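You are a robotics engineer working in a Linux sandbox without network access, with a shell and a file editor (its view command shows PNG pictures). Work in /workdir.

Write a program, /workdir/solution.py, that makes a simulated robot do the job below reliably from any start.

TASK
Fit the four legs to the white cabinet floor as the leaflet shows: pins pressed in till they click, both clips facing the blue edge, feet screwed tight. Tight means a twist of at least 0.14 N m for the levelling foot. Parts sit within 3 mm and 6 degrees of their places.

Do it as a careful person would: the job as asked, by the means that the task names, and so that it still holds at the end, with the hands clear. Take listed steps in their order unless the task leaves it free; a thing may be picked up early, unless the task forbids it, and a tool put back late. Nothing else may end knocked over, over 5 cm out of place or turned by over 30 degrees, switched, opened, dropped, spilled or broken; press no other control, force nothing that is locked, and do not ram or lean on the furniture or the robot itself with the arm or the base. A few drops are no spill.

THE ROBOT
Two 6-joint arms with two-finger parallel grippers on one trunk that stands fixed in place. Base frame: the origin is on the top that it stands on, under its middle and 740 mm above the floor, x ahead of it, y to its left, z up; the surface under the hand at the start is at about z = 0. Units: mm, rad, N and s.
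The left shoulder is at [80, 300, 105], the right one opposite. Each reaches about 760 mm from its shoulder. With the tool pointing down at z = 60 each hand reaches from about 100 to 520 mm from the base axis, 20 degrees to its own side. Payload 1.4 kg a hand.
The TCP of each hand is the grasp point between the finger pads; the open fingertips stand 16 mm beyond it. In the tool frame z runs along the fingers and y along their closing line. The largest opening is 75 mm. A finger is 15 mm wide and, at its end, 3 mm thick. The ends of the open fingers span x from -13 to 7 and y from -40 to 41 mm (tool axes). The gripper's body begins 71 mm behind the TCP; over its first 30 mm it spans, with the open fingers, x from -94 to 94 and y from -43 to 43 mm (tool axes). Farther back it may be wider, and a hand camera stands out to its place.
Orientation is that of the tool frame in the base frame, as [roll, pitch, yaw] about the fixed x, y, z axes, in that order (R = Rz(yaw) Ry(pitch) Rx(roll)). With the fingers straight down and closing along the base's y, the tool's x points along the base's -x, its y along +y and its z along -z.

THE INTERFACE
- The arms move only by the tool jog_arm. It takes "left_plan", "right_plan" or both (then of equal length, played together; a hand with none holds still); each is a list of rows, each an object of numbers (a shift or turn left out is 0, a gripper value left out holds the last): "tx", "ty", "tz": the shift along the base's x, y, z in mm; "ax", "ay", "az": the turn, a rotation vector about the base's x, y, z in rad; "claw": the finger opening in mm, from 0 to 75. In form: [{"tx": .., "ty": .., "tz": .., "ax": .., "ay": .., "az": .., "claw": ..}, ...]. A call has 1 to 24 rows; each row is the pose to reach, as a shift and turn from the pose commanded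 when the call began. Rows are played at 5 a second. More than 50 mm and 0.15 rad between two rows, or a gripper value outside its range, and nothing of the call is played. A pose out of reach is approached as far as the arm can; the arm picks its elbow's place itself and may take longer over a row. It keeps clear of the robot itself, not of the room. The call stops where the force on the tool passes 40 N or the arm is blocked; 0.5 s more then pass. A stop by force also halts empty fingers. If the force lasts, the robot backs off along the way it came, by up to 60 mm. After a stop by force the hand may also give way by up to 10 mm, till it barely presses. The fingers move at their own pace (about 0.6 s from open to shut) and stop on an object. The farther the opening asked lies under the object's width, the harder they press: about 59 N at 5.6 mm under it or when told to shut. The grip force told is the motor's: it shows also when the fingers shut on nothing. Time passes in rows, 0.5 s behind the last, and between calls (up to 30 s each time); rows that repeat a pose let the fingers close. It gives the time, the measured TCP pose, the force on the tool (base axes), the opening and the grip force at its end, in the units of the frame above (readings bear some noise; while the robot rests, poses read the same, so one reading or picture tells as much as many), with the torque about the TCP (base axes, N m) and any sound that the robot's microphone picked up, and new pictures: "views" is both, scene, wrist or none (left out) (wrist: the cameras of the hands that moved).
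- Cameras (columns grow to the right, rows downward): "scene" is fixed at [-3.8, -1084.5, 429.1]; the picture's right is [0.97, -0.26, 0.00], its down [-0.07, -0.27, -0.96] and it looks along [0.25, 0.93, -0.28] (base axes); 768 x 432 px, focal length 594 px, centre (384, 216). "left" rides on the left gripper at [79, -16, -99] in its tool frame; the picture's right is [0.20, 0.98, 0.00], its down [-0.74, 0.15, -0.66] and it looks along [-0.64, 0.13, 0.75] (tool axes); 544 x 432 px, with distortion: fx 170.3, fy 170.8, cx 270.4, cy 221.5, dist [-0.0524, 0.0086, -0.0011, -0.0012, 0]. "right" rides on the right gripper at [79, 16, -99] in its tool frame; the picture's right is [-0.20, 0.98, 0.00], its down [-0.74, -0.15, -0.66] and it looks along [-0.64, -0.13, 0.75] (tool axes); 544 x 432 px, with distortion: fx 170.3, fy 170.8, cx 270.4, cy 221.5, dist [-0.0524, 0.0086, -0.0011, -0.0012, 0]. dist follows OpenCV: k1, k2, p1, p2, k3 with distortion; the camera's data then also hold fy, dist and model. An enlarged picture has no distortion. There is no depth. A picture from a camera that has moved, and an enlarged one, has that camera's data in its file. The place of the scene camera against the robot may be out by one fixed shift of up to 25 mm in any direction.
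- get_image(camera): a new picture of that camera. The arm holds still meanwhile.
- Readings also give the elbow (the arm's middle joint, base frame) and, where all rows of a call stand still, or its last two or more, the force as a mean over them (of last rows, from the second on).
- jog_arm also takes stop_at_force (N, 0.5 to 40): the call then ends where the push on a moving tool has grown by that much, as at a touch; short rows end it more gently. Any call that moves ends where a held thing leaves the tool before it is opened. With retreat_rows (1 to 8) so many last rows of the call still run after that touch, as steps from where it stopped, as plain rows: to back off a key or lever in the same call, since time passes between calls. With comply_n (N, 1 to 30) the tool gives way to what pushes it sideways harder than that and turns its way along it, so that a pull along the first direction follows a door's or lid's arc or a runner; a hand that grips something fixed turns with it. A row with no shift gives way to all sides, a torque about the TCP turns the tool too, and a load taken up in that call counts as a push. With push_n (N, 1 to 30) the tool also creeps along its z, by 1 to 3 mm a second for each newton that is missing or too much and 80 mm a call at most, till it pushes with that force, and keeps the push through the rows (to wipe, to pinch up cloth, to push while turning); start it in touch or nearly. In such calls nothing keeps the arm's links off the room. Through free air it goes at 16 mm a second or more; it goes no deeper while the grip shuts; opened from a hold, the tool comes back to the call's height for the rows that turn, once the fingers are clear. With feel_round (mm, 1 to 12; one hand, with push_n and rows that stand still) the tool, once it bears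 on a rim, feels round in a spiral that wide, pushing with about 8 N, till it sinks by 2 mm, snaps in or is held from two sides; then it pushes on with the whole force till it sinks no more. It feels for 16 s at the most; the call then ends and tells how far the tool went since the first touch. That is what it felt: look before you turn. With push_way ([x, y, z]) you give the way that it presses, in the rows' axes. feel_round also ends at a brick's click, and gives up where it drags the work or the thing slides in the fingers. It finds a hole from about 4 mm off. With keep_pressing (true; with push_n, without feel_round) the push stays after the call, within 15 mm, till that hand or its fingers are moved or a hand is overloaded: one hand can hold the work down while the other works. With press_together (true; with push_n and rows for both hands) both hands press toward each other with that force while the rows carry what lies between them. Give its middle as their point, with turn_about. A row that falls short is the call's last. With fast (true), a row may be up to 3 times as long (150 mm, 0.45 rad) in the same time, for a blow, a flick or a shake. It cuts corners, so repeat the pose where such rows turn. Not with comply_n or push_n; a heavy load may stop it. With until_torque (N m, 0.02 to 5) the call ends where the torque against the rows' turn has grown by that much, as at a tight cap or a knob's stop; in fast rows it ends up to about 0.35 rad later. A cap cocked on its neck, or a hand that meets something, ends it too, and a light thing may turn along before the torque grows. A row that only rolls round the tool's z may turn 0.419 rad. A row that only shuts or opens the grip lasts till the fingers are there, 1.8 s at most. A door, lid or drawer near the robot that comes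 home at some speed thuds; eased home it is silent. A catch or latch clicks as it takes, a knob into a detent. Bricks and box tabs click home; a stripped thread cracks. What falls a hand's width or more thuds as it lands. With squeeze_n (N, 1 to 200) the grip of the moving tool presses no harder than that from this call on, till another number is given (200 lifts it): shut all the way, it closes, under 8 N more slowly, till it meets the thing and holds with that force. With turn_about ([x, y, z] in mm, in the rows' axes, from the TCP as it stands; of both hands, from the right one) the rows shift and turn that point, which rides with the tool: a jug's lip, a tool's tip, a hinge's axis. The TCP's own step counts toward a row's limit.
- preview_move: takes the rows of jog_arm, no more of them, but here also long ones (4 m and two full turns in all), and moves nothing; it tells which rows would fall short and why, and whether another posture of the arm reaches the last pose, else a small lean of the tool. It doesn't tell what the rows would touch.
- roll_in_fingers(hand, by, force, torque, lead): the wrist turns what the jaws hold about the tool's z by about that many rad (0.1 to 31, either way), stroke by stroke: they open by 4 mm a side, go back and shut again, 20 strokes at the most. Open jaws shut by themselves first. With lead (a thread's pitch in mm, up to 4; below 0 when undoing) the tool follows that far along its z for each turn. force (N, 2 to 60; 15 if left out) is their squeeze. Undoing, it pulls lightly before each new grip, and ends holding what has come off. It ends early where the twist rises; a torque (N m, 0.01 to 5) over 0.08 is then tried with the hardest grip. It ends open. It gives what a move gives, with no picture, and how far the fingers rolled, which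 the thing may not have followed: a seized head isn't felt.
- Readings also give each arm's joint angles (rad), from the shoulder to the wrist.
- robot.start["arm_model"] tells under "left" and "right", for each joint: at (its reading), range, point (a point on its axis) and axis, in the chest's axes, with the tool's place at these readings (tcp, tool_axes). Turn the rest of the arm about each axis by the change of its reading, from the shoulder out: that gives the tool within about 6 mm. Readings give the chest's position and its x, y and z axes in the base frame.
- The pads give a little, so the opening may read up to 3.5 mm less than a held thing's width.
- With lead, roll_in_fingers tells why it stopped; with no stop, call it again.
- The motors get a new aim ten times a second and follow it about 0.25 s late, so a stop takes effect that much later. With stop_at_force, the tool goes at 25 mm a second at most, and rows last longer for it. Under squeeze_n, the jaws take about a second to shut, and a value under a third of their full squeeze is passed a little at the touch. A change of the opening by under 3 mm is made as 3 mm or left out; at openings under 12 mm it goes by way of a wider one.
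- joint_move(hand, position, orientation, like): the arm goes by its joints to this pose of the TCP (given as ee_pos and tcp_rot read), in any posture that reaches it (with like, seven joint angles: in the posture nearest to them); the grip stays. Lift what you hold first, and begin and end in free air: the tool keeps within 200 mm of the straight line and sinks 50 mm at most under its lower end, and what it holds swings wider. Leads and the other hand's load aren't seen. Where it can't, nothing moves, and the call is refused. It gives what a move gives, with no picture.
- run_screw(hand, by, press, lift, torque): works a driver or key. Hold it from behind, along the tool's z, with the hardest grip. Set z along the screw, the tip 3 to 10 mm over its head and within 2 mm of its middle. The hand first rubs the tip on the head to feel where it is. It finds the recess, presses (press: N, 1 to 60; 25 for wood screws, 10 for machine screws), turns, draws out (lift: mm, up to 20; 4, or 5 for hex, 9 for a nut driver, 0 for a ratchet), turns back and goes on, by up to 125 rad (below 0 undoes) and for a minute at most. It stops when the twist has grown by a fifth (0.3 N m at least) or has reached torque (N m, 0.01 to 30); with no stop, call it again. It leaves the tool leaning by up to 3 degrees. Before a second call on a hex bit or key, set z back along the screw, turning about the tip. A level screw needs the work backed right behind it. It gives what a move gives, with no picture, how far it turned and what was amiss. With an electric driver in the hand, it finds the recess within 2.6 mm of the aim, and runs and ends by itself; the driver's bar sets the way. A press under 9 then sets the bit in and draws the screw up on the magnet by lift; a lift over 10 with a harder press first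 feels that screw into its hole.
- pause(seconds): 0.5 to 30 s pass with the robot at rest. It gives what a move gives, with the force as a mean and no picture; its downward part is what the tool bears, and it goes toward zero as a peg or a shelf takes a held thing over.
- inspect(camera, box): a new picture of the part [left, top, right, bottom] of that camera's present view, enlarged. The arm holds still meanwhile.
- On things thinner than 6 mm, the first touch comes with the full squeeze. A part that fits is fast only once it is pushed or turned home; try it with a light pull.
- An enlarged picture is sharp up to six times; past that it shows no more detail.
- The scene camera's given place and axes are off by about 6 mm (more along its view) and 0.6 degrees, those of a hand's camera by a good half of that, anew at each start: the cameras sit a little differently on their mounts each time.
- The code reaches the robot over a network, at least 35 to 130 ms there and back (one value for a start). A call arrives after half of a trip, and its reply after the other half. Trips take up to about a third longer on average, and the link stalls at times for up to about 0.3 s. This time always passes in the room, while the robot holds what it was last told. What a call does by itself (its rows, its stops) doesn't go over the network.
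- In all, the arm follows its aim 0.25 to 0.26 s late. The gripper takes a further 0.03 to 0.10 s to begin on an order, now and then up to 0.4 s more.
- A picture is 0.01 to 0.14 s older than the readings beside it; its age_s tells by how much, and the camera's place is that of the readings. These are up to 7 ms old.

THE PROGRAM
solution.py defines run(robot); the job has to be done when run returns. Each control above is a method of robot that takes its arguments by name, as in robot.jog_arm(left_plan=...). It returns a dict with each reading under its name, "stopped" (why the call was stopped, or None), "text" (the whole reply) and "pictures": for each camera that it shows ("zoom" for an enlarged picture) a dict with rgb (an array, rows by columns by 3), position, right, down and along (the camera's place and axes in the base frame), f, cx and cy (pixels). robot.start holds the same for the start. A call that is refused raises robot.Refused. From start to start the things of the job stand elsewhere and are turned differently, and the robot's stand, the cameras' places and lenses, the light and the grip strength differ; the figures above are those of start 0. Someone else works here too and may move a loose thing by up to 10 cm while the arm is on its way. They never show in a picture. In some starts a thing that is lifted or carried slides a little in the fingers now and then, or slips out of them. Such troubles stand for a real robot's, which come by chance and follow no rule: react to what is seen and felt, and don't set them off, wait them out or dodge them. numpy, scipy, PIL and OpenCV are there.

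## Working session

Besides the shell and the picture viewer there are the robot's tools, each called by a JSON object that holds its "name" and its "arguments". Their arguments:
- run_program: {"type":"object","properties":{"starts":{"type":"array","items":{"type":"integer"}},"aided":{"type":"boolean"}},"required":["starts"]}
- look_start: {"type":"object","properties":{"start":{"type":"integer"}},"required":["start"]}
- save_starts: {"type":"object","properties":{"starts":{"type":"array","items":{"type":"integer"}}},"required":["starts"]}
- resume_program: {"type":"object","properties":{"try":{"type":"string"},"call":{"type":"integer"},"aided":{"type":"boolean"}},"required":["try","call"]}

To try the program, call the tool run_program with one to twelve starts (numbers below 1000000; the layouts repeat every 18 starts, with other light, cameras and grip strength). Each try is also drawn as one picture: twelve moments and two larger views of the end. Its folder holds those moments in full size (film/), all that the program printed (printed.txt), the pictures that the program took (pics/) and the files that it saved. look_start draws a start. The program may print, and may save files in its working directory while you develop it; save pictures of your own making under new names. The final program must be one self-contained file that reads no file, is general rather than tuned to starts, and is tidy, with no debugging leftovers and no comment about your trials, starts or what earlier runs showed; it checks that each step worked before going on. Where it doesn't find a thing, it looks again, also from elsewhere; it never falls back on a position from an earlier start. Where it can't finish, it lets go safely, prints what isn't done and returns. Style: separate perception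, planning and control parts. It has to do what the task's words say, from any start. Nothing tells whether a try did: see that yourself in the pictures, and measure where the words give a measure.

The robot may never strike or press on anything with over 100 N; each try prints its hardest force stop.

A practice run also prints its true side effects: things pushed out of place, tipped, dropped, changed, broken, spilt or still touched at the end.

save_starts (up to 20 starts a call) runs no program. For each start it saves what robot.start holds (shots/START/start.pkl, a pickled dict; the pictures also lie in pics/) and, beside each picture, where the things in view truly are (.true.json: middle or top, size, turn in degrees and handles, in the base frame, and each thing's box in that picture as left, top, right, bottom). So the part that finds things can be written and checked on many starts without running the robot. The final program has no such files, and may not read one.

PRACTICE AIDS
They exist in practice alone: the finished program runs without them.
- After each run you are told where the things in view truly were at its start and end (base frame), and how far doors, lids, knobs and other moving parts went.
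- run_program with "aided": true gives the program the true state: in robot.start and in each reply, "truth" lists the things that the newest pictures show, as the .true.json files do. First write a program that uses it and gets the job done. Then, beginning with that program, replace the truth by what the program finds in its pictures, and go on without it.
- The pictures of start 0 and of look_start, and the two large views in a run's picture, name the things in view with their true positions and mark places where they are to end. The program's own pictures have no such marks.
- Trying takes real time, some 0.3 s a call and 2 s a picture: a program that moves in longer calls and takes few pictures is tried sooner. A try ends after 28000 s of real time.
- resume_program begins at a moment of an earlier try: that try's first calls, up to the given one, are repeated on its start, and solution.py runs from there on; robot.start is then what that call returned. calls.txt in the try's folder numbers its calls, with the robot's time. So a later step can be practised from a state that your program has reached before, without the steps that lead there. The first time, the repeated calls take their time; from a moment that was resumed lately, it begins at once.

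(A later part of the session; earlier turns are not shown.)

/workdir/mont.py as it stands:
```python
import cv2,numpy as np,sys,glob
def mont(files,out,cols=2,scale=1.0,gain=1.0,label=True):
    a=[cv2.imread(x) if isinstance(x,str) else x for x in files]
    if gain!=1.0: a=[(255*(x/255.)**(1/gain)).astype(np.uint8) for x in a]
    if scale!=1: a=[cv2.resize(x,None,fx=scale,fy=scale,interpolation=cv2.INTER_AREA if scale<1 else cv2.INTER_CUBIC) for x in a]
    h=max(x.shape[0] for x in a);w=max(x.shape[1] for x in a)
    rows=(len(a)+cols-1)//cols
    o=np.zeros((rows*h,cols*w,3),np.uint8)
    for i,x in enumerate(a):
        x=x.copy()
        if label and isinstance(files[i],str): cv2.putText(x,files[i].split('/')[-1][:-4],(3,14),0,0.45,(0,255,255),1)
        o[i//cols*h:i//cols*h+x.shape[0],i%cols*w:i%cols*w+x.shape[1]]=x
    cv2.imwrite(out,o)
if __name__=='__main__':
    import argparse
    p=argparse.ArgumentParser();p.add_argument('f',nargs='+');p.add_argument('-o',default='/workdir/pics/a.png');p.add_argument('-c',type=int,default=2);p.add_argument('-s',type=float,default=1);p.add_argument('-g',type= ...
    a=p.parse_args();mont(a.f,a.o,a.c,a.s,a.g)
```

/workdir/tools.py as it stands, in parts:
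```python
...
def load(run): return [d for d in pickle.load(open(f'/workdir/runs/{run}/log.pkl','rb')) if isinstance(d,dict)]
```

```bash
cd /workdir; cat src/10_geometry.py src/20_shapes.py src/30_vision.py
```

```text
import itertools

import cv2
import numpy as np
from scipy.ndimage import gaussian_filter1d
from scipy.optimize import linear_sum_assignment
from scipy.spatial.transform import Rotation

# ======================================================================================
# Geometry
# ======================================================================================

UP = np.array([0.0, 0.0, 1.0])
TOOL_DOWN = np.diag([-1.0, 1.0, -1.0])
LEVER = 200.0  # mm per rad, to weigh turns against shifts


def turn(vector):
    return Rotation.from_rotvec(vector).as_matrix()


def turn_vector(matrix):
    return Rotation.from_matrix(matrix).as_rotvec()


def pose(rotation=np.eye(3), position=(0.0, 0.0, 0.0)):
    rotation, position = np.asarray(rotation, float), np.asarray(position, float)
    out = np.zeros(np.broadcast_shapes(rotation.shape[:-2], position.shape[:-1]) + (4, 4))
    out[..., :3, :3], out[..., :3, 3], out[..., 3, 3] = rotation, position, 1.0
    return out


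def upright(position, yaw=0.0):
    return pose(turn(UP * yaw), position)


def shifted(frame, shift):
    return pose(frame[..., :3, :3], frame[..., :3, 3] + np.asarray(shift, float))


def nudged(frame, step):
    """The frame shifted by step[:3] and turned about its origin by step[3:] / LEVER."""
    return pose(turn(step[3:] / LEVER) @ frame[:3, :3], frame[:3, 3] + step[:3])


def difference(a, b):
    """The step that nudges frame b onto frame a."""
    spin = turn_vector(a[..., :3, :3] @ np.swapaxes(b[..., :3, :3], -1, -2))
    return np.concatenate([a[..., :3, 3] - b[..., :3, 3], LEVER * spin], -1)


def carry(frame, points):
    return points @ np.swapaxes(frame[..., :3, :3], -1, -2) + frame[..., None, :3, 3]


def inverse(frame):
    return np.linalg.inv(frame)


def unit(vectors):
    return vectors / (np.linalg.norm(vectors, axis=-1, keepdims=True) + 1e-12)


def orthonormal(matrix):
    u, _, v = np.linalg.svd(matrix)
    return u @ v


def yaw_of(frame):
    return np.arctan2(frame[1, 0] - frame[0, 1], frame[0, 0] + frame[1, 1])


def tilt_of(frame):
    return np.degrees(np.arccos(np.clip(frame[2, 2], -1, 1)))


def wrapped(angle):
    return (angle + np.pi) % (2 * np.pi) - np.pi


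def hand_axes(yaw, lean=0.0):
    """Fingers down, closing level; a positive lean swings the wrist toward the camera's side."""
    yaw, lean = np.broadcast_arrays(yaw, lean)
    return Rotation.from_euler("ZY", np.stack([yaw, -lean], -1)).as_matrix() @ TOOL_DOWN


def gauss_newton(residual, x, rounds, step=1e-3):
    for _ in range(rounds):
        r = residual(x)
        jacobian = np.stack([(residual(x + step * e) - r) / step for e in np.eye(len(x))], 1)
        x = x - np.linalg.lstsq(jacobian, r, rcond=None)[0]
    return x


class Kinematics:
    """One arm's chain, with the corrections that turn its readings into true poses."""

    JOINTS = [0, 1, 3, 4, 5, 6]
    # Joint offsets, sag per N m, camera mount, stand: expected values and their spread.
    EXPECTED = np.array([0, 0.5, 1.1, 0, 0, 0] + [0.1, 0, 1.9, 2.2] + [0] * 6 + [0, 0, 0, 0, -2.2, 0])
    SPREAD = np.array([2.5, 1.5, 2, 10, 8, 10] + [0.1, 0.1, 0.6, 0.6] + [2.3] * 3 + [1.1] * 3
                      + [18, 10, 3, 0.8, 0.6, 0.4])

    def __init__(self, start, side):
        model, chest = start["arm_model"][side], np.array(start["chest position"], float)
        self.sign = 1.0 if side == "left" else -1.0
        self.home = np.array(model["at"])[self.JOINTS]
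        self.limits = np.array(model["range"])[self.JOINTS]
        self.points = np.array(model["point"])[self.JOINTS] + chest
        self.axes = unit(np.array(model["axis"])[self.JOINTS])
        self.tool = pose(orthonormal(np.array(model["tool_axes"]).T), np.array(model["tcp"]) + chest)
        self.base = self.points[0, :2]
        self.cross = np.cross(self.axes[:, None], np.eye(3)).transpose(0, 2, 1)
        s = self.sign
        view = np.array([[0.204 * s, 0.979, 0], [-0.738, 0.153 * s, -0.657], [-0.643, 0.134 * s, 0.754]])
        self.nominal_mount = pose(orthonormal(view.T), [79, -16 * s, -99])
        self.set_errors(self.EXPECTED)

    def set_errors(self, errors):
        self.errors = errors
        self.mount = nudged(self.nominal_mount, errors[10:16])
        self.stand = nudged(pose(position=self.points[0]), errors[16:]) @ pose(position=-self.points[0])

    def links(self, q):
        """How each link is displaced from its place at the start, for joint angles q."""
        angle = (np.asarray(q) - self.home)[..., None, None]
        spin = np.eye(3) + np.sin(angle) * self.cross + (1 - np.cos(angle)) * (self.cross @ self.cross)
        out = pose(spin, self.points - (spin @ self.points[..., None])[..., 0])
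        for i in range(1, 6):
            out[..., i, :, :] = out[..., i - 1, :, :] @ out[..., i, :, :]
        return out

    def joint_lines(self, links):
        spin = links[..., :3, :3]
        return ((spin @ self.points[..., None])[..., 0] + links[..., :3, 3],
                (spin @ self.axes[..., None])[..., 0])

    def bent(self, q):
        """The angles that the joints truly stand at when they read q."""
        links = self.links(q)
        p, a = self.joint_lines(links)
        tcp = (links[..., 5, :, :] @ self.tool)[..., :3, 3]
        centres = np.stack([(p[..., 1, :] + p[..., 2, :]) / 2, (p[..., 2, :] + p[..., 3, :]) / 2,
                            p[..., 4, :], 0.7 * p[..., 5, :] + 0.3 * tcp], -2)
        borne = np.array([[1.4, 1, 0.45, 1], [0, 1, 0.45, 1], [0, 0, 0.45, 1], [0, 0, 0, 1]]) * 9.81e-3
        moment = borne @ centres - borne.sum(1)[:, None] * p[..., 1:5, :]
        out = q + self.errors[:6] / LEVER
        out[..., 1:5] += (np.cross(moment, -UP) * a[..., 1:5, :]).sum(-1) * self.errors[6:10] / LEVER
        return out

    def read_pose(self, q):
        return self.links(q)[..., 5, :, :] @ self.tool

    def true_links(self, q):
        return self.stand @ self.links(self.bent(q))

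    def true_pose(self, q, reading=None):
        out = self.true_links(q)[..., 5, :, :] @ self.tool
        return out if reading is None else out @ inverse(self.read_pose(q)) @ reading

    def solve(self, targets, margin=0.03):
        """Joint readings for true tool poses, and which of these are within reach."""
        goal = inverse(self.stand) @ np.asarray(targets).reshape(-1, 4, 4)
        q = self._closed_form(goal)
        for _ in range(3):
            links = self.links(q)
            p, a = self.joint_lines(links)
            now = links[:, 5] @ self.tool
            miss = difference(goal, now)
            jac = np.concatenate([np.cross(a, now[:, None, :3, 3] - p), LEVER * a], -1)
            step = np.linalg.solve(jac @ jac.transpose(0, 2, 1) + np.eye(6), jac @ miss[..., None])
            q = q + np.clip(step[..., 0], -0.2, 0.2)
        q = 2 * q - self.bent(q)
        inside = (q > self.limits[:, 0] + margin) & (q < self.limits[:, 1] - margin)
        return q, inside.all(1) & (np.linalg.norm(miss, axis=1) < 1.0) & (q[:, 2] > 0.42)

    def _closed_form(self, goal):
        """Elbow-up angles for a turret, three parallel joints and a two-axis wrist."""
        p, a = self.points, self.axes
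        centre = p[5] + a[5] * ((p[4] - p[5]) @ a[5])
        motion = goal @ inverse(self.tool)
        wrist = carry(motion, centre[None])[:, 0]
        swing = wrapped(np.arctan2(*(wrist[:, :2] - self.base).T[::-1])
                        - np.arctan2(*(centre[:2] - self.base)[::-1]))
        axes = np.stack([a[1], a[4], np.cross(a[1], a[4])], 1)
        rest = axes.T @ turn(-swing[:, None] * UP) @ motion[:, :3, :3] @ axes
        pitch, side, roll = Rotation.from_matrix(rest).as_euler("XYZ").T

        def flat(point):
            return np.hypot(*(point[..., :2] - self.base).T) + 1j * point[..., 2]

        upper, fore = flat(p[2]) - flat(p[1]), flat(p[3]) - flat(p[2])
        span = flat(wrist) - (flat(centre) - flat(p[3])) * np.exp(-1j * pitch) - flat(p[1])
        far = np.clip(np.abs(span), 60, abs(upper) + abs(fore) - 1)
        lift = np.arccos(np.clip((far ** 2 + abs(upper) ** 2 - abs(fore) ** 2) / (2 * far * abs(upper)), -1, 1))
        new_upper = abs(upper) * np.exp(1j * (np.angle(span) + lift))
        first, second = -np.angle(new_upper / upper), -np.angle((span - new_upper) / fore)
        return self.home + np.stack([swing * a[0, 2], first, second - first, pitch - second, side,
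                                     roll * np.sign(axes[:, 2] @ a[5])], 1)


# ======================================================================================
# Shapes of the things and of the hand
# ======================================================================================

BOARD_HALF, BOARD_TOP, BLUE_FROM, HOLE_RADIUS = 135.0, 18.0, -124.25, 10.15
HOLES = np.array([[-85.0, -85, 0], [-85, 85, 0], [85, -85, 0], [85, 85, 0]])  # the first two at the blue edge


def ring(radius, height, count=16):
    angle = np.arange(count) * 2 * np.pi / count
    return np.stack([radius * np.cos(angle), radius * np.sin(angle), np.full(count, float(height))], 1)


def box_corners(low, high):
    return np.array(list(itertools.product(*zip(low, high))), float)


class Board:
    """The top of the cabinet floor; its blue edge lies toward -x."""

    def __init__(self, holes=range(4)):
        along = np.linspace(-0.96, 0.96, 60)[:, None]
        middle, half = (BOARD_HALF + BLUE_FROM) / 2, (BOARD_HALF - BLUE_FROM) / 2
        sides = [((BLUE_FROM, 0), (0, BOARD_HALF), (-1, 0)), ((BOARD_HALF, 0), (0, BOARD_HALF), (1, 0)),
                 ((middle, BOARD_HALF), (half, 0), (0, 1)), ((middle, -BOARD_HALF), (half, 0), (0, -1))]
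        points = [a + along * b for a, b, _ in sides] + [(HOLES[i] + ring(HOLE_RADIUS, 0, 20))[:, :2] for i in holes]
        darker = [np.tile(n, (60, 1)) for _, _, n in sides] + [-ring(1, 0, 20)[:, :2] for _ in holes]
        self.points = np.c_[np.vstack(points), np.full(sum(map(len, points)), BOARD_TOP)]
        self.darker = np.c_[np.vstack(darker), np.zeros(len(self.points))]
        self.painted = (np.arange(len(self.points)) < 60) | (np.arange(len(self.points)) >= 240)

    def contours(self, eye):
        """Points on the edges that show from the eye, their tangents, and the way to the darker side."""
        shows = self.painted | (((eye - self.points) * self.darker).sum(1) < 0)
        return self.points[shows], np.cross(UP, self.darker[shows]), self.darker[shows]


class Hole:
    """One hole of the cabinet floor, about its own axis."""

    def contours(self, eye):
        out = ring(1, 0, 48)
        return ring(HOLE_RADIUS, BOARD_TOP, 48), np.cross(UP, out), -out


class Turned:
    """A round part. Its section runs counter-clockwise in (radius, height); marks are changes of colour."""

    def __init__(self, section, marks=(), solids=(), plates=()):
        self.section = np.array(section, float)
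        self.marks, self.solids, self.plates = marks, solids, plates
        self.radius, self.height = self.section.max(0)
        self.hulls = [np.vstack([ring(r, low), ring(r, high)]) for r, low, high in solids]
        self.hulls += [box_corners(*plate) for plate in plates]
        filled = np.zeros((int(self.height * 8) + 9, int(self.radius * 8) + 9), np.uint8)
        cv2.fillPoly(filled, [np.round(self.section * 8 + 4).astype(np.int32)], 1)
        filled[:, :4] = filled[:, 4:5]
        self.filled = cv2.erode(filled, np.ones((3, 3), np.uint8)) > 0

    def contains(self, points):
        r = np.clip(np.hypot(points[..., 0], points[..., 1]) * 8 + 4.5, 0, self.filled.shape[1] - 1).astype(int)
        z = np.clip(points[..., 2] * 8 + 4.5, 0, self.filled.shape[0] - 1).astype(int)
        inside = self.filled[z, r]
        for low, high in self.plates:
            inside |= ((points > np.add(low, 0.2)) & (points < np.subtract(high, 0.2))).all(-1)
        return inside

    def hides(self, points, eye):
        steps = np.r_[0.6:6:0.6, 6:max(self.height, 2 * self.radius) * 1.3:1.5]
        return self.contains(points[:, None] + unit(eye - points)[:, None] * steps[:, None]).any(1)

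    def contours(self, eye, spacing=1.5):
        v = self.section
        run = np.roll(v, -1, 0) - v
        normal = unit(np.c_[run[:, 1], -run[:, 0]])
        far, bearing = np.hypot(eye[0], eye[1]), np.arctan2(eye[1], eye[0])
        points, tangents = [], []
        for i, (r, z) in enumerate(v):
            (nr, nz), (pr, pz) = normal[i], normal[i - 1]
            if r > 0:
                out = ring(1, 0, max(16, int(2 * np.pi * r / spacing)))
                toward = out @ eye - r
                faces, before = nr * toward + nz * (eye[2] - z) > 0, pr * toward + pz * (eye[2] - z) > 0
                keep = (faces != before) & (pr * nz - pz * nr > 0) | faces & before & (i in self.marks)
                points.append(out[keep] * r + UP * z)
                tangents.append(np.cross(UP, out[keep]))
            graze = (r - nz * (eye[2] - z) / nr) / max(far, 1e-6) if nr > 0.2 else 2
            count = int(np.hypot(*run[i]) / spacing)
            if abs(graze) < 1 and count > 1:
                line = v[i] + run[i] * ((np.arange(count) + 0.5) / count)[:, None]
                for angle in bearing + np.arccos(graze) * np.array([-1, 1]):
                    frame = np.array([[np.cos(angle), np.sin(angle), 0], UP])
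                    points.append(line @ frame)
                    tangents.append(np.tile(unit(run[i]) @ frame, (count, 1)))
        for low, high in self.plates[:1]:
            self._plate_outline(np.array(low, float), np.array(high, float), eye, spacing, points, tangents)
        points, tangents = np.vstack(points), np.vstack(tangents)
        shows = ~self.hides(points, eye)
        return points[shows], tangents[shows], np.zeros((shows.sum(), 3))

    @staticmethod
    def _plate_outline(low, high, eye, spacing, points, tangents):
        for axis, a, b in ((0, 1, 2), (1, 0, 2), (2, 0, 1)):
            for at_a, at_b in itertools.product((low, high), repeat=2):
                faces = [eye[k] < low[k] if at is low else eye[k] > high[k] for k, at in ((a, at_a), (b, at_b))]
                if faces[0] != faces[1]:
                    line = np.arange(low[axis] + spacing, high[axis] - spacing / 2, spacing)
                    edge = np.zeros((len(line), 3))
                    edge[:, axis], edge[:, a], edge[:, b] = line, at_a[a], at_b[b]
                    points.append(edge)
                    tangents.append(np.tile(np.eye(3)[axis], (len(line), 1)))


SHAPES = {
    "socket": Turned([(4.2, 0), (9, 0), (10, 1), (10, 11), (25.2, 11), (26, 11.8), (26, 14.2), (25.2, 15), (21, 15),
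                      (21, 34), (20, 35), (17.3, 35), (15.8, 33.5), (15.8, 16), (5.5, 16), (4.2, 14.7)],
                     solids=[(10, 0, 11), (26, 11, 15), (21, 15, 35)]),
    "pin": Turned([(0, 0), (3, 0), (4, 1), (4, 14), (7.5, 14), (8, 14.5), (8, 43), (7, 44), (0, 44)],
                  solids=[(4, 0, 14), (8, 14, 44)]),
    "tube": Turned([(11.5, 0), (14.5, 0), (15.5, 1), (15.5, 72), (15.5, 79), (14.5, 80), (12.5, 80), (11.5, 79),
                    (11.5, 72)], marks=(3, 8), solids=[(15.5, 0, 80)]),
    "clip": Turned([(16, 0), (20, 0), (20, 14), (16, 14)], solids=[(20, 0, 14)],
                   plates=[((-30, -21, 0), (-27, 21, 14)), ((-27, -4, 0), (-19, 4, 14))]),
    "foot": Turned([(0, 0), (10, 0), (11, 1), (11, 24), (24, 24), (25, 25), (25, 36), (23, 38), (20, 38), (0, 38)],
                   marks=(8,), solids=[(11, 0, 24), (25, 24, 38)]),
}

# A finger by its sections in the tool frame: z, rear x, front x, thickness.
FINGER = np.array([[16, -6, 7, 3], [0, -15, 7, 6], [-20, -30, 8, 12], [-40, -56, 9, 20], [-55, -94, 10, 26],
                   [-71, -94, 10, 26]], float)


def hand_hulls(gap):
    """Convex pieces of the hand as its own camera sees it, in the tool frame."""
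    hulls = [box_corners((-94, -45, -101), (10, 45, -66)), box_corners((-74, -30, -170), (-14, 30, -101))]
    for side in (-1, 1):
        cuts = [[(x, side * (gap / 2 + y), z) for x in (rear, front) for y in (0, thick)]
                for z, rear, front, thick in FINGER]
        hulls += [np.array(a + b) for a, b in zip(cuts, cuts[1:])]
    return hulls


# ======================================================================================
# Perception
# ======================================================================================

class View:
    """A picture of a hand's camera, with that camera's true pose."""

    def __init__(self, picture, camera):
        self.image = picture["rgb"].astype(np.float32)
        self.size = np.array(self.image.shape[1::-1])
        self.focal = np.array([picture["f"], picture.get("fy", picture["f"])])
        self.centre = np.array([picture["cx"], picture["cy"]]) - 0.5
        self.lens = np.array(picture.get("dist", np.zeros(5)), float)
        self.camera = camera
        self.hidden = np.zeros(self.image.shape[:2], np.uint8)

    def project(self, points):
        local = (points - self.camera[:3, 3]) @ self.camera[:3, :3]
        depth = np.maximum(local[..., 2], 0.3 * np.linalg.norm(local, axis=-1) + 1e-6)
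        x, y = local[..., 0] / depth, local[..., 1] / depth
        k1, k2, p1, p2 = self.lens[:4]
        r2 = x * x + y * y
        gain = 1 + k1 * r2 + k2 * r2 * r2
        return self.centre + self.focal * np.stack([x * gain + 2 * p1 * x * y + p2 * (r2 + 2 * x * x),
                                                    y * gain + p1 * (r2 + 2 * y * y) + 2 * p2 * x * y], -1)

    def scale(self, point):
        """Pixels per mm at the point."""
        return self.focal[0] / max(30.0, (point - self.camera[:3, 3]) @ self.camera[:3, 2])

    def hide(self, frame, hulls, margin):
        """Rule out the pixels that these convex pieces cover, and margin mm around them."""
        for hull in hulls:
            points = carry(frame, hull)
            outline = cv2.convexHull(np.round(self.project(points)).astype(np.int32))
            cv2.fillPoly(self.hidden, [outline], 1)
            cv2.polylines(self.hidden, [outline], True, 1, 1 + int(2 * margin * self.scale(points.mean(0))))
        return self

    def shows(self, pixels, border=4):
        inside = ((pixels > border) & (pixels < self.size - 1 - border)).all(-1)
        return inside & (self.at(self.hidden, pixels) == 0)

    def at(self, layer, pixels):
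        index = np.clip(pixels + 0.5, 0, self.size - 1).astype(int)
        return layer[index[..., 1], index[..., 0]]

    def outline(self, shape, frame):
        """The shape's edges that should show: points in its frame, pixels, normals, and whether these point to dark."""
        points, tangents, darker = shape.contours(carry(inverse(frame), self.camera[None, :3, 3])[0])
        pixels = self.project(carry(frame, points))
        run = unit(self.project(carry(frame, points + 0.1 * tangents)) - pixels)
        normals = np.c_[-run[:, 1], run[:, 0]]
        sign = np.sign(((self.project(carry(frame, points + 0.1 * darker)) - pixels) * normals).sum(1))
        normals[sign < 0] *= -1
        keep = self.shows(pixels)
        return points[keep], pixels[keep], normals[keep], sign[keep] != 0

    def edges(self, pixels, normals, signed, reach):
        """How far along each normal the best edge lies, and how distinct it is (0 to 1)."""
        steps = np.arange(-reach - 2.5, reach + 2.51, 0.5)
        colours = 0
        for aside in (-1, 0, 1):
            grid = (pixels + aside * normals[:, ::-1] * [-1, 1])[:, None] + steps[:, None] * normals[:, None]
            colours = colours + cv2.remap(self.image, grid.astype(np.float32), None, cv2.INTER_LINEAR,
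                                          borderMode=cv2.BORDER_REPLICATE) / 3
        slope = 2 * gaussian_filter1d(colours, 1.5, axis=1, order=1)[:, 4:-4]
        strength = np.where(signed[:, None], np.maximum(-slope[..., 0], 0), np.sqrt((slope ** 2).mean(-1)))
        before, middle, after = strength[:, :-2], strength[:, 1:-1], strength[:, 2:]
        contrast = middle / (colours.mean(-1)[:, 5:-5] + 30)
        peaks = contrast * ((middle >= before) & (middle > after))
        best = (np.sqrt(peaks) * np.exp(-0.5 * (steps[5:-5] / reach) ** 2)).argmax(1)
        row = np.arange(len(best))
        a, b, c = before[row, best], middle[row, best], after[row, best]
        offset = steps[5:-5][best] + np.clip(0.25 * (a - c) / np.minimum(a - 2 * b + c, -1e-6), -0.5, 0.5)
        return offset, np.clip((peaks[row, best] - 0.02) / 0.08, 0, 1)

    def best_shift(self, shape, frame, reach):
        """The frame, slid across the line of sight by up to reach mm, whose outline lies best on edges."""
        points, pixels, normals, _ = self.outline(shape, frame)
        if len(points) < 12:
            return frame, 0.0
        middle = carry(frame, points).mean(0)
        scale = self.scale(middle)
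        blur = max(1.2, 0.55 * scale)
        smooth = cv2.GaussianBlur(np.log(self.image + 30), None, blur)
        slopes = np.stack([cv2.Sobel(smooth, -1, 1, 0), cv2.Sobel(smooth, -1, 0, 1)], -1) * blur / 8
        slopes[self.hidden > 0] = 0
        steps = np.arange(-reach, reach + 0.01, max(0.6, reach / 18))
        shifts = np.stack(np.meshgrid(steps, steps), -1).reshape(-1, 2)
        every = max(1, len(points) // 90)
        seen = self.at(slopes, pixels[::every] + scale * shifts[:, None])
        across = np.sqrt((((seen * normals[::every, None]).sum(-1)) ** 2).mean(-1))
        along = np.sqrt((((seen * normals[::every, None, ::-1] * [-1, 1]).sum(-1)) ** 2).mean(-1))
        score = np.sqrt(np.clip((across - along) / 0.2, 0, 1)).mean(1) - 0.04 * (shifts ** 2).sum(1) / reach ** 2
        return shifted(frame, self.camera[:3, :2] @ shifts[score.argmax()]), score.max()


class Fit:
    """A shape's pose, fitted to the edges of some views. spread: its prior root covariance, as steps of nudged()."""

    def __init__(self, shape, views, prior, spread, start=None, reaches=(4, 3, 2, 1.5, 1.5)):
        self.frame = prior if start is None else start
        stiffness = np.linalg.inv(spread @ spread.T)
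        self.support, self.count, self.information = 0.0, 0, np.zeros((6, 6))
        for reach in reaches:
            found = [self._matches(shape, view, reach) for view in views]
            jac, miss, weight = (np.concatenate(column) for column in zip(*found))
            if len(miss) < 12:
                self.support, self.count = 0.0, 0
                break
            step, off, width = np.zeros(6), difference(self.frame, prior), max(0.45, reach / 4)
            for _ in range(4):
                trust = weight / (1 + ((miss - jac @ step) / width) ** 2) ** 1.5
                self.information = (jac.T * trust) @ jac / (1.5 * width) ** 2
                step = np.linalg.solve(self.information + stiffness,
                                       (jac.T * trust) @ miss / (1.5 * width) ** 2 - stiffness @ off)
            self.frame = nudged(self.frame, step)
            agree = np.minimum(1, 2 * weight) * (np.abs(miss - jac @ step) < 0.8)
            self.support, self.count = agree.mean(), agree.sum()
        self.doubt = np.sqrt(np.diag(np.linalg.inv(self.information + stiffness)))

    def _matches(self, shape, view, reach):
        points, pixels, normals, signed = view.outline(shape, self.frame)
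        if not len(points):
            return np.zeros((0, 6)), np.zeros(0), np.zeros(0)
        miss, weight = view.edges(pixels, normals, signed, reach)
        moved = np.stack([view.project(carry(nudged(self.frame, 0.01 * e), points)) for e in np.eye(6)], -1)
        return ((moved - pixels[..., None]) * normals[..., None]).sum(1) / 0.01, miss, weight


def spread(shift, tilt, yaw=0.01, axes=np.eye(3)):
    """Root covariance of a pose: mm along the axes, degrees about the first two and about the third."""
    out = np.zeros((6, 6))
    out[:3, :3] = axes * shift
    out[3:, 3:] = axes * np.radians(np.r_[np.broadcast_to(tilt, 2), yaw]) * LEVER
    return out
```

```bash
cd /workdir; cat src/x_core.py; cat exp.py; cat tools.py; cat t1.py; cat vis0.py
```

```text
import pickle,time,sys
np.set_printoptions(precision=2,suppress=True,linewidth=170)
LOG=[];OUT=open('out.txt','w')
def say(*a): print(*a,file=OUT,flush=True)
def save(): pickle.dump(LOG,open('log.pkl','wb'))
class XHand:
    def __init__(s,robot,side):
        s.robot=robot;s.side=side;s.kin=Kinematics(robot.start,side);s.update(robot.start);s.obs=[];s.fix=np.eye(4)
    def update(s,r):
        s.r=r;g=lambda k:r[s.side+'_'+k]
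        s.reading=pose(Rotation.from_euler('xyz',g('tcp_rot')).as_matrix(),g('ee_pos'))
        s.q=np.array(g('joint angles'))[Kinematics.JOINTS];s.gap=g('finger_gap');s.force=np.array(g('contact_force'));s.torque=np.array(g('wrist_torque'));s.grip=g('finger_force')
        return r
    @property
    def pose(s): return s.fix@s.kin.true_pose(s.q,s.reading)
    def rows(s,targets):
        q,ok=s.kin.solve(inverse(s.fix)@np.array([s.pose]+list(targets)))
        if not ok[1:].all(): say('unreachable',np.array(targets)[-1][:3,3])
        T=s.kin.read_pose(q);d=difference(T[1:],T[0]);d[:,3:]/=LEVER
        return d
    def play(s,d,claw=None,**kw):
        rows=[dict(zip(('tx','ty','tz','ax','ay','az'),map(float,x))) for x in d]
        if claw is not None:
            for x in rows: x['claw']=float(claw)
        return s.update(s.robot.jog_arm(**{s.side+'_plan':rows},**kw))
    def line(s,T,step=30,hold=0,**kw):
        A=s.pose;d=difference(T,A);n=max(1,int(np.ceil(max(np.linalg.norm(d[:3])/step,np.linalg.norm(d[3:])/LEVER/.13))))
        return s.play(s.rows([nudged(A,d*k/n) for k in list(range(1,n+1))+[n]*hold]),**kw)
    def arc(s,T,**kw):
        q=s.kin.solve(inverse(s.fix)@T)[0][0]
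        P=s.fix@s.kin.true_pose(s.q+np.linspace(0,1,41)[:,None]*(q-s.q));d=difference(P[1:],P[:-1])
        n=int(np.ceil(max(np.linalg.norm(d[:,:3],axis=1).max()*40/40,np.linalg.norm(d[:,3:],axis=1).max()*40/LEVER/.13,1)))
        P=s.fix@s.kin.true_pose(s.q+np.linspace(0,1,n+1)[1:,None]*(q-s.q))
        for i in range(0,n,22): r=s.play(s.rows(P[i:i+22]),**kw)
        return r
    def settle(s,T,tol=.5,n=4):
        for i in range(n):
            e=difference(s.pose,T)
            if np.linalg.norm(e[:3])<tol and np.linalg.norm(e[3:])<1.5: break
            s.line(T)
        say('  settle',i,difference(s.pose,T))
    def cam(s): return s.pose@s.kin.mount
    def wide(s,tag='wide'):
        p=s.robot.get_image(camera=s.side);s.truth=p.get('truth');p=p['pictures'][s.side];s.rec(tag,p);return p
    def zoom(s,P,half,tag='zoom'):
        c=Cam(s.robot.start['pictures'][s.side]);T=s.cam();u,v=c.proj(P,T[:3,:3],T[:3,3]);h=max(36,half*170/np.linalg.norm(P-T[:3,3]))
        r=s.robot.inspect(camera=s.side,box=[int(u-h*1.25),int(v-h),int(u+h*1.25),int(v+h)]);s.truth=r.get('truth');s.rec(tag,r['pictures']['zoom'])
    def scene(s,P,half,tag='scene'):
        c=s.robot.start['pictures']['scene'];d=P-c['position']
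        u=c['cx']+c['f']*(d@c['right'])/(d@c['along']);v=c['cy']+c['f']*(d@c['down'])/(d@c['along']);h=max(36,half*c['f']/(d@c['along']))
        r=s.robot.inspect(camera='scene',box=[int(max(0,u-h*16/9)),int(max(0,v-h)),int(min(768,u+h*16/9)),int(min(432,v+h))]);s.truth=r.get('truth');s.rec(tag,r['pictures']['zoom'])
    def rec(s,tag,p): LOG.append(dict(tag=tag,pic=p,cam=s.cam(),pose=s.pose,gap=s.gap,side=s.side,truth=s.truth,errors=s.kin.errors,q=s.q,reading=s.reading))
    def board(s,B,add=True):
        p=s.wide();T=s.cam();R,t,o=fit_board(Cam(p),B[:3,:3],B[:3,3],[135,124.25,135,85,85,10.15],T[:3,:3],T[:3,3],Ls=(25,15,8,4,2.5,2.5) if len(s.obs)<2 else (6,4,2.5,2.5))
        M=pose(R,t);good=o['sd'].max()<1 and o['rms']<.2
        say('  board',good,difference(M,T),o['sd'].max().round(2),o['rms'].round(2),len(o['ii']),o['nall'])
        LOG[-1]['meas']=M if good else None
        if good and add:
            s.obs.append((s.q,s.reading,M));k=s.kin
            def res(x):
                k.set_errors(x);Q=np.array([o[0] for o in s.obs])
                return np.r_[difference(k.true_pose(Q,np.array([o[1] for o in s.obs]))@k.mount,np.array([o[2] for o in s.obs])).ravel()/.4,(x-k.EXPECTED)/k.SPREAD]
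            k.set_errors(gauss_newton(res,k.errors,3))
        return M
    def st(s,tag=''):
        r=s.r;extra={k:v for k,v in r.items() if not k.startswith(('left_','right_','chest','text','truth','pictures','time_s','left j','right j')) and v is not None}
        say(tag,'t',r['time_s'],'p',s.pose[:3,3],'tilt',np.degrees(turn_vector(s.pose[:3,:3]@TOOL_DOWN)),'F',s.force,'T',s.torque,'gap',s.gap,s.grip,extra)
def things(tr,name): return [x for x in tr if x['name']==name]
def near(tr,name,p):
    c=things(tr,name);x=min(c,key=lambda x:np.linalg.norm(np.array(x['centre'][:2])-p[:2])) if c else None
    return x and (x['centre'],x['tilt'],x['yaw'],x['foot_top_z'])
def HT(p,yaw,lean=0): return pose(hand_axes(np.radians(yaw),np.radians(lean)),p)
def board_truth(tr):
    b=things(tr,'cabinet floor')[0];B=upright([*b['centre'][:2],0],np.radians(b['yaw']+90));return shifted(B,B[:3,0])
def calibrate(H,B):
    b=B[:3,3];base=np.r_[H.kin.base,0];sg=H.kin.sign
    H.line(shifted(H.pose,[0,0,40]))
    for dx,dy,z,yaw,lean in ((-30,40,130,0,0),(-40,30,100,70,0),(-40,30,100,-70,0),(0,0,110,0,20),(-60,100,80,0,-10)):
        p=b+[dx,dy*sg,z];az=np.degrees(np.arctan2(*(p-base)[1::-1]));H.arc(HT(p,az+yaw,lean));H.board(B)
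def pick(H,name,p,z,yaw,w,tag,zs=110):
    H.arc(HT(p+[0,0,max(zs,z+50)],yaw),claw=w+20);H.line(HT(p+[0,0,z+35],yaw));H.zoom(p+[0,0,z*.6],48,tag+'_table')
    T=HT(p+[0,0,z],yaw);H.line(T);H.settle(T,.6,3);H.st('pre')
    H.play(np.zeros((1,6)),claw=0);H.st('grip');H.zoom(p+[0,0,z*.6],45,tag+'_grip');say(near(H.truth,name,p))
    H.line(shifted(T,[0,0,50]));H.st('lift')
def held(H,name,tag,half=45,dz=-15):
    H.zoom(H.pose[:3,3]+[0,0,dz],half,tag);x=min(things(H.truth,name),key=lambda x:np.linalg.norm(np.array(x['centre'])-H.pose[:3,3]))
    say('   held',np.array(x['centre'])-H.pose[:3,3],x['tilt'],x['centre'],x['foot_top_z'],x['yaw'],'board',board_truth(H.truth)[:2,3],things(H.truth,'cabinet floor')[0]['yaw']);return np.array(x['centre'])-H.pose[:3,3]
def shove(H,steps,fmax=32):
    tot=0
    for dz in steps:
        H.play(np.array([[0,0,-dz/2,0,0,0],[0,0,-dz,0,0,0]]));tot+=dz;H.st('  push%d'%tot)
        if H.r['stopped'] or H.force[2]>fmax: break
    return tot
def unload(H):
    H.play(np.array([[0,0,min(45,max(0,H.force[2]*.9)),0,0,0]]));H.st('unload')
def run(robot):
    H=XHand(robot,'left');tr=robot.start['truth'];B=board_truth(tr);calibrate(H,B)
    try:
        h=carry(B,np.array([[85,85,18.]]))[0];yaw=20
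        def P(name,i): return np.array(things(tr,name)[i]['centre'])*[1,1,0]
        def insert(name,tag,z,steps,w):
            H.arc(HT(h+[-40,0,z+35],yaw));H.scene(H.pose[:3,3]+[0,0,-18],40,tag+'_scene')
            H.line(HT(h+[0,0,z+20],yaw));H.board(B);o=held(H,name,tag+'_hover');o[2]=0
            T=HT(h+[0,0,z]-o,yaw);H.line(T);H.settle(T,.3,4)
            shove(H,steps);held(H,name,tag+'_in');unload(H);H.play(np.zeros((1,6)),claw=w+16);H.st('open')
            H.line(shifted(H.pose,[0,0,40]));H.st('up');held(H,name,tag+'_set',dz=-45)
        pick(H,'leg socket',P('leg socket',3),33,yaw,42,'socket');insert('leg socket','socket',36,[4]*12,42)
        pick(H,'locking pin',P('locking pin',0),43,-10,16,'pin');insert('locking pin','pin',50,[4]*16,16)
        pick(H,'leg tube',P('leg tube',0),65,yaw,31,'tube',130);insert('leg tube','tube',104,[8,8]+[4]*16,31)
    finally: save()
import pickle,sys,time,glob
for f in sorted(glob.glob('/workdir/src/[1-3]*.py')): exec(compile('import itertools\n'+open(f).read(),f,'exec'))
from mont import mont
np.set_printoptions(precision=2,suppress=True,linewidth=190)
def draw(view,items,label='',gain=1.6,up=1):
    im=(255*(view.image/255)**(1/gain)).astype(np.uint8)[...,::-1].copy()
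    im[view.hidden>0]=im[view.hidden>0]*[1,.85,.85]
    im=cv2.resize(im,None,fx=up,fy=up,interpolation=cv2.INTER_CUBIC)
    for shape,frame,col in items:
        for u in view.outline(shape,frame)[1]: cv2.circle(im,tuple(int(round(v*16)) for v in (u+.5)*up-.5),14,col,-1,cv2.LINE_AA,4)
    cv2.putText(im,label,(3,20),0,.6,(0,255,255),2);return im
def load(run): return [d for d in pickle.load(open(f'/workdir/runs/{run}/log.pkl','rb')) if isinstance(d,dict)]
from tools import *
L=[d for d in load('008_start10') if d['tag']!='wide']
NM={'socket':'leg socket','pin':'locking pin','tube':'leg tube'}
ims=[]
for i in (0,3,5,9,12,15):
    d=L[i];k=d['tag'].split('_')[0];S=SHAPES[k]
    x=min([x for x in d['truth'] if x['name']==NM[k]],key=lambda x:np.linalg.norm(np.array(x['centre'])-d['pose'][:3,3]+[0,0,30]))
    P=upright(np.array(x['centre'])-[0,0,S.height/2])
    v=View(d['pic'],d['cam']).hide(d['pose'],hand_hulls(d['gap']),1.5)
    t0=time.time();F,sc=v.best_shift(S,P,8);f=Fit(S,[v],P,spread([4,4,4],2),F)
    print(d['tag'],sc.round(2),difference(f.frame,P),f.support.round(2),f.count.round(),f.doubt,time.time()-t0)
    ims.append(draw(v,[(S,f.frame,(0,0,255))],d['tag']))
mont(ims,'pics/a.png',3,.95)
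import numpy as np, cv2
from scipy.spatial.transform import Rotation as Rot
from scipy.optimize import least_squares
from scipy.ndimage import gaussian_filter1d
class Cam:
    def __init__(s,p):
        s.rgb=p['rgb'];s.f=p['f'];s.fy=p.get('fy',p['f']);s.cx=p['cx'];s.cy=p['cy'];s.k=np.array(p.get('dist',[0]*5),float)
        s.t=np.array(p['position'],float);M=np.array([p['right'],p['down'],p['along']],float).T
        U,_,V=np.linalg.svd(M);s.R=U@V
        s.img=s.rgb.astype(np.float32)
    def pc(s,X):
        z=np.maximum(X[...,2],1e-3);x=X[...,0]/z;y=X[...,1]/z
        r2=x*x+y*y;k1,k2,p1,p2,_=s.k
        g=1+k1*r2+k2*r2*r2
        return np.stack([s.f*(x*g+2*p1*x*y+p2*(r2+2*x*x))+s.cx,s.fy*(y*g+p1*(r2+2*y*y)+2*p2*x*y)+s.cy],-1)
    def proj(s,X,R=None,t=None):
        return s.pc((X-(s.t if t is None else t))@(s.R if R is None else R))
OFF=0.5
def profiles(img,uv,n,L,step=0.5):
    d=np.arange(-L,L+1e-6,step);t=np.stack([-n[:,1],n[:,0]],1);o=0
    for k in (-1,0,1):
        P=(uv+k*t-OFF)[:,None]+d[None,:,None]*n[:,None]
        o=o+cv2.remap(img,P[...,0].astype(np.float32),P[...,1].astype(np.float32),cv2.INTER_LINEAR,borderMode=cv2.BORDER_REPLICATE)
    return d,o/3
def board_pts(g):
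    # g: half width, front, back, hole pitch x, hole pitch y, hole radius ; normal points from white to dark
    hw,fr,bk,hx,hy,hr=g
    u=np.linspace(-.96,.96,60);P=[];N=[];K=[]
    for k,(a,b,n) in enumerate((((-fr,0),(0,hw),(-1,0)),((bk,0),(0,hw),(1,0)),(((bk-fr)/2,hw),((bk+fr)/2,0),(0,1)),(((bk-fr)/2,-hw),((bk+fr)/2,0),(0,-1)))):
        P.append(np.array(a)+u[:,None]*np.array(b));N.append(np.tile(n,(60,1)));K+=[k]*60
    th=np.arange(20)*np.pi/10;c=np.stack([np.cos(th),np.sin(th)],1)
    for k,(sx,sy) in enumerate(((-1,-1),(-1,1),(1,-1),(1,1))):
        P.append(np.array([sx*hx,sy*hy])+hr*c);N.append(-c);K+=[4+k]*20
    P=np.vstack(P);N=np.vstack(N).astype(float)
    return np.c_[P,np.full(len(P),18.)],np.c_[N,np.zeros(len(N))],np.array(K)
def grip_mask(shape):
    m=np.zeros(shape[:2],np.uint8)
    cv2.fillPoly(m,[np.array([(222,180),(118,270),(150,345),(190,432),(320,432),(405,320),(385,265),(320,197),(305,300),(205,300)])],1)
    return cv2.dilate(m,np.ones((5,5),np.uint8))
def fit_board(c,Rb,tb,g,R,t,Ls=(25,15,8,4,2.5,2.5),dbg=None):
    P,N,K=board_pts(g);Pw=P@Rb.T+tb;Nw=N@Rb.T;Tw=np.cross(Nw,[0,0,1.])
    gm=grip_mask(c.img.shape);H,W=gm.shape
    feat=c.img[...,0]
    for L in Ls:
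        uv=c.proj(Pw,R,t);tt=c.proj(Pw+.1*Tw,R,t)-uv;n=np.stack([-tt[:,1],tt[:,0]],1);n/=np.linalg.norm(n,axis=1)[:,None]+1e-9
        n*=np.sign(((c.proj(Pw+.1*Nw,R,t)-uv)*n).sum(1))[:,None]
        Xc=(Pw-t)@R
        ok=(Xc[:,2]>.35*np.linalg.norm(Xc,axis=1))&(uv[:,0]>4)&(uv[:,0]<W-4)&(uv[:,1]>4)&(uv[:,1]<H-4)
        ok&=(K>=4)|(K==0)|(((t-Pw)*Nw).sum(1)<0)
        if L>10: ok&=K<4
        ii=np.where(ok)[0];ii=ii[gm[uv[ii,1].astype(int),uv[ii,0].astype(int)]==0]
        d,pr=profiles(feat,uv[ii],n[ii],L+1.5)
        gr=-gaussian_filter1d(pr,1.5,axis=1,order=1)[:,2:-2];d=d[2:-2]
        j=np.clip(gr.argmax(1),1,len(d)-2);a=np.arange(len(j));y0,y1,y2=gr[a,j-1],gr[a,j],gr[a,j+1]
        s=d[j]+.5*np.clip(.5*(y0-y2)/(y0-2*y1+y2-1e-9),-1,1)
        good=(y1>4)&(y1>=y0)&(y1>=y2);ii=ii[good];e=uv[ii]+s[good,None]*n[ii];nn=n[ii]
        def res(x):
            return ((c.proj(Pw[ii],R@Rot.from_rotvec(x[:3]/200).as_matrix(),t+x[3:])-e)*nn).sum(1)
        r=least_squares(lambda x:np.r_[res(x),x*(.1 if L>5 else .003)],np.zeros(6),loss='cauchy',f_scale=L/8)
        rr=res(r.x);R=R@Rot.from_rotvec(r.x[:3]/200).as_matrix();t=t+r.x[3:]
    inl=np.abs(rr)<.7
    cov=np.linalg.inv(r.jac.T@r.jac)
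    return R,t,dict(ii=ii[inl],e=e[inl],n=nn[inl],rms=rr[inl].std(),K=K[ii[inl]],nall=len(ii),sd=np.sqrt(np.diag(cov))*.3)
```

```bash
cd /workdir; cat showlog.py mont.py; ls start0/pics shots/10/pics; python -c "
import json;d=json.load(open('shots/10/pics/000_scene.true.json'))
for x in d if isinstance(d,list) else d['things']: print(x)" | cut -c1-330 | head -40
```

```text
import pickle,sys,cv2
from mont import mont
L=[d for d in pickle.load(open(sys.argv[1]+'/log.pkl','rb')) if isinstance(d,dict) and d['tag']!='wide']
sel=[int(x) for x in sys.argv[4].split(',')] if len(sys.argv)>4 else range(len(L))
ims=[]
for i in sel:
    d=L[i];im=d['pic']['rgb'][...,::-1].copy()
    if im.shape[1]>600: im=im[:,112:656].copy()
    cv2.putText(im,f"{i} {d['tag']}",(3,20),0,.7,(0,255,255),2);ims.append(im)
mont(ims,'/workdir/pics/a.png',int(sys.argv[2]),float(sys.argv[3]),1.5)
import cv2,numpy as np,sys,glob
def mont(files,out,cols=2,scale=1.0,gain=1.0,label=True):
    a=[cv2.imread(x) if isinstance(x,str) else x for x in files]
    if gain!=1.0: a=[(255*(x/255.)**(1/gain)).astype(np.uint8) for x in a]
    if scale!=1: a=[cv2.resize(x,None,fx=scale,fy=scale,interpolation=cv2.INTER_AREA if scale<1 else cv2.INTER_CUBIC) for x in a]
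    h=max(x.shape[0] for x in a);w=max(x.shape[1] for x in a)
    rows=(len(a)+cols-1)//cols
    o=np.zeros((rows*h,cols*w,3),np.uint8)
    for i,x in enumerate(a):
        x=x.copy()
        if label and isinstance(files[i],str): cv2.putText(x,files[i].split('/')[-1][:-4],(3,14),0,0.45,(0,255,255),1)
        o[i//cols*h:i//cols*h+x.shape[0],i%cols*w:i%cols*w+x.shape[1]]=x
    cv2.imwrite(out,o)
if __name__=='__main__':
    import argparse
    p=argparse.ArgumentParser();p.add_argument('f',nargs='+');p.add_argument('-o',default='/workdir/pics/a.png');p.add_argument('-c',type=int,default=2);p.add_argument('-s',type=float,default=1);p.add_argument('-g',type=float,default=1)
    a=p.parse_args();mont(a.f,a.o,a.c,a.s,a.g)
shots/10/pics:
000_left.json
000_left.png
000_left.true.json
000_right.json
000_right.png
000_right.true.json
000_scene.json
000_scene.png
000_scene.true.json

start0/pics:
000_left.json
000_left.png
000_right.json
000_right.png
000_scene.json
000_scene.png
{'name': 'cabinet floor', 'centre': [300.0, 365.0, 9.0], 'size': [270.0, 272.0, 18.0], 'yaw': -86.0, 'tilt': 0, 'foot_top_z': [0.0, 18.0], 'box': [191, 207, 391, 328]}
{'name': 'leg socket', 'centre': [100.0, 457.0, 18.0], 'size': [52.0, 52.0, 35.0], 'yaw': -73.0, 'tilt': 0, 'foot_top_z': [0.0, 35.0], 'box': [404, 288, 443, 324]}
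{'name': 'leg tube', 'centre': [370.0, 541.0, 40.0], 'size': [31.0, 31.0, 80.0], 'yaw': -92.0, 'tilt': 0, 'foot_top_z': [0.0, 80.0], 'box': [201, 288, 235, 348]}
{'name': 'toe kick clip', 'centre': [264.0, 143.0, 7.0], 'size': [42.0, 50.0, 14.0], 'yaw': -88.0, 'tilt': 0, 'foot_top_z': [0.0, 14.0], 'box': [337, 182, 364, 200]}
{'name': 'leg socket', 'centre': [118.0, 608.0, 18.0], 'size': [52.0, 52.0, 35.0], 'yaw': -86.0, 'tilt': 0, 'foot_top_z': [0.0, 35.0], 'box': [377, 367, 423, 413]}
{'name': 'leg tube', 'centre': [385.0, 632.0, 40.0], 'size': [31.0, 31.0, 80.0], 'yaw': -101.0, 'tilt': 0, 'foot_top_z': [0.0, 80.0], 'box': [157, 338, 198, 402]}
{'name': 'toe kick clip', 'centre': [259.0, 52.0, 7.0], 'size': [42.0, 50.0, 14.0], 'yaw': -93.0, 'tilt': 0, 'foot_top_z': [0.0, 14.0], 'box': [348, 160, 374, 177]}
{'name': 'leg socket', 'centre': [205.0, 565.0, 18.0], 'size': [52.0, 52.0, 35.0], 'yaw': -105.0, 'tilt': 0, 'foot_top_z': [0.0, 35.0], 'box': [315, 335, 358, 377]}
{'name': 'leg tube', 'centre': [429.0, 556.0, 40.0], 'size': [31.0, 31.0, 80.0], 'yaw': -71.0, 'tilt': 0, 'foot_top_z': [0.0, 80.0], 'box': [152, 292, 190, 346]}
{'name': 'leg socket', 'centre': [283.0, 557.0, 18.0], 'size': [52.0, 52.0, 35.0], 'yaw': -81.0, 'tilt': 0, 'foot_top_z': [0.0, 35.0], 'box': [259, 325, 302, 365]}
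{'name': 'leg tube', 'centre': [445.0, 639.0, 40.0], 'size': [31.0, 31.0, 80.0], 'yaw': -89.0, 'tilt': 0, 'foot_top_z': [0.0, 80.0], 'box': [105, 337, 150, 401]}
{'name': 'locking pin', 'centre': [195.0, 184.0, 27.0], 'size': [16.0, 16.0, 44.0], 'yaw': -90.0, 'tilt': 0, 'foot_top_z': [5.0, 49.0], 'box': [378, 184, 387, 202]}
{'name': 'levelling foot', 'centre': [342.0, 160.0, 19.0], 'size': [50.0, 49.0, 38.0], 'yaw': -101.0, 'tilt': 0, 'foot_top_z': [0.0, 39.0], 'box': [294, 172, 321, 198]}
{'name': 'locking pin', 'centre': [195.0, 138.0, 27.0], 'size': [16.0, 16.0, 44.0], 'yaw': -90.0, 'tilt': 0, 'foot_top_z': [5.0, 49.0], 'box': [382, 171, 390, 189]}
{'name': 'levelling foot', 'centre': [351.0, 65.0, 19.0], 'size': [50.0, 49.0, 38.0], 'yaw': -102.0, 'tilt': 0, 'foot_top_z': [0.0, 39.0], 'box': [302, 149, 327, 174]}
{'name': 'locking pin', 'centre': [195.0, 92.0, 27.0], 'size': [16.0, 16.0, 44.0], 'yaw': -90.0, 'tilt': 0, 'foot_top_z': [5.0, 49.0], 'box': [385, 160, 393, 177]}
```

```bash
cd /workdir; python showlog.py 008_start10 4 0.75
```

```text
Traceback (most recent call last):
  File "/workdir/showlog.py", line 3, in <module>
    L=[d for d in pickle.load(open(sys.argv[1]+'/log.pkl','rb')) if isinstance(d,dict) and d['tag']!='wide']
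                              ~~~~^^^^^^^^^^^^^^^^^^^^^^^^^^^^^
FileNotFoundError: [Errno 2] No such file or directory: '008_start10/log.pkl'
```

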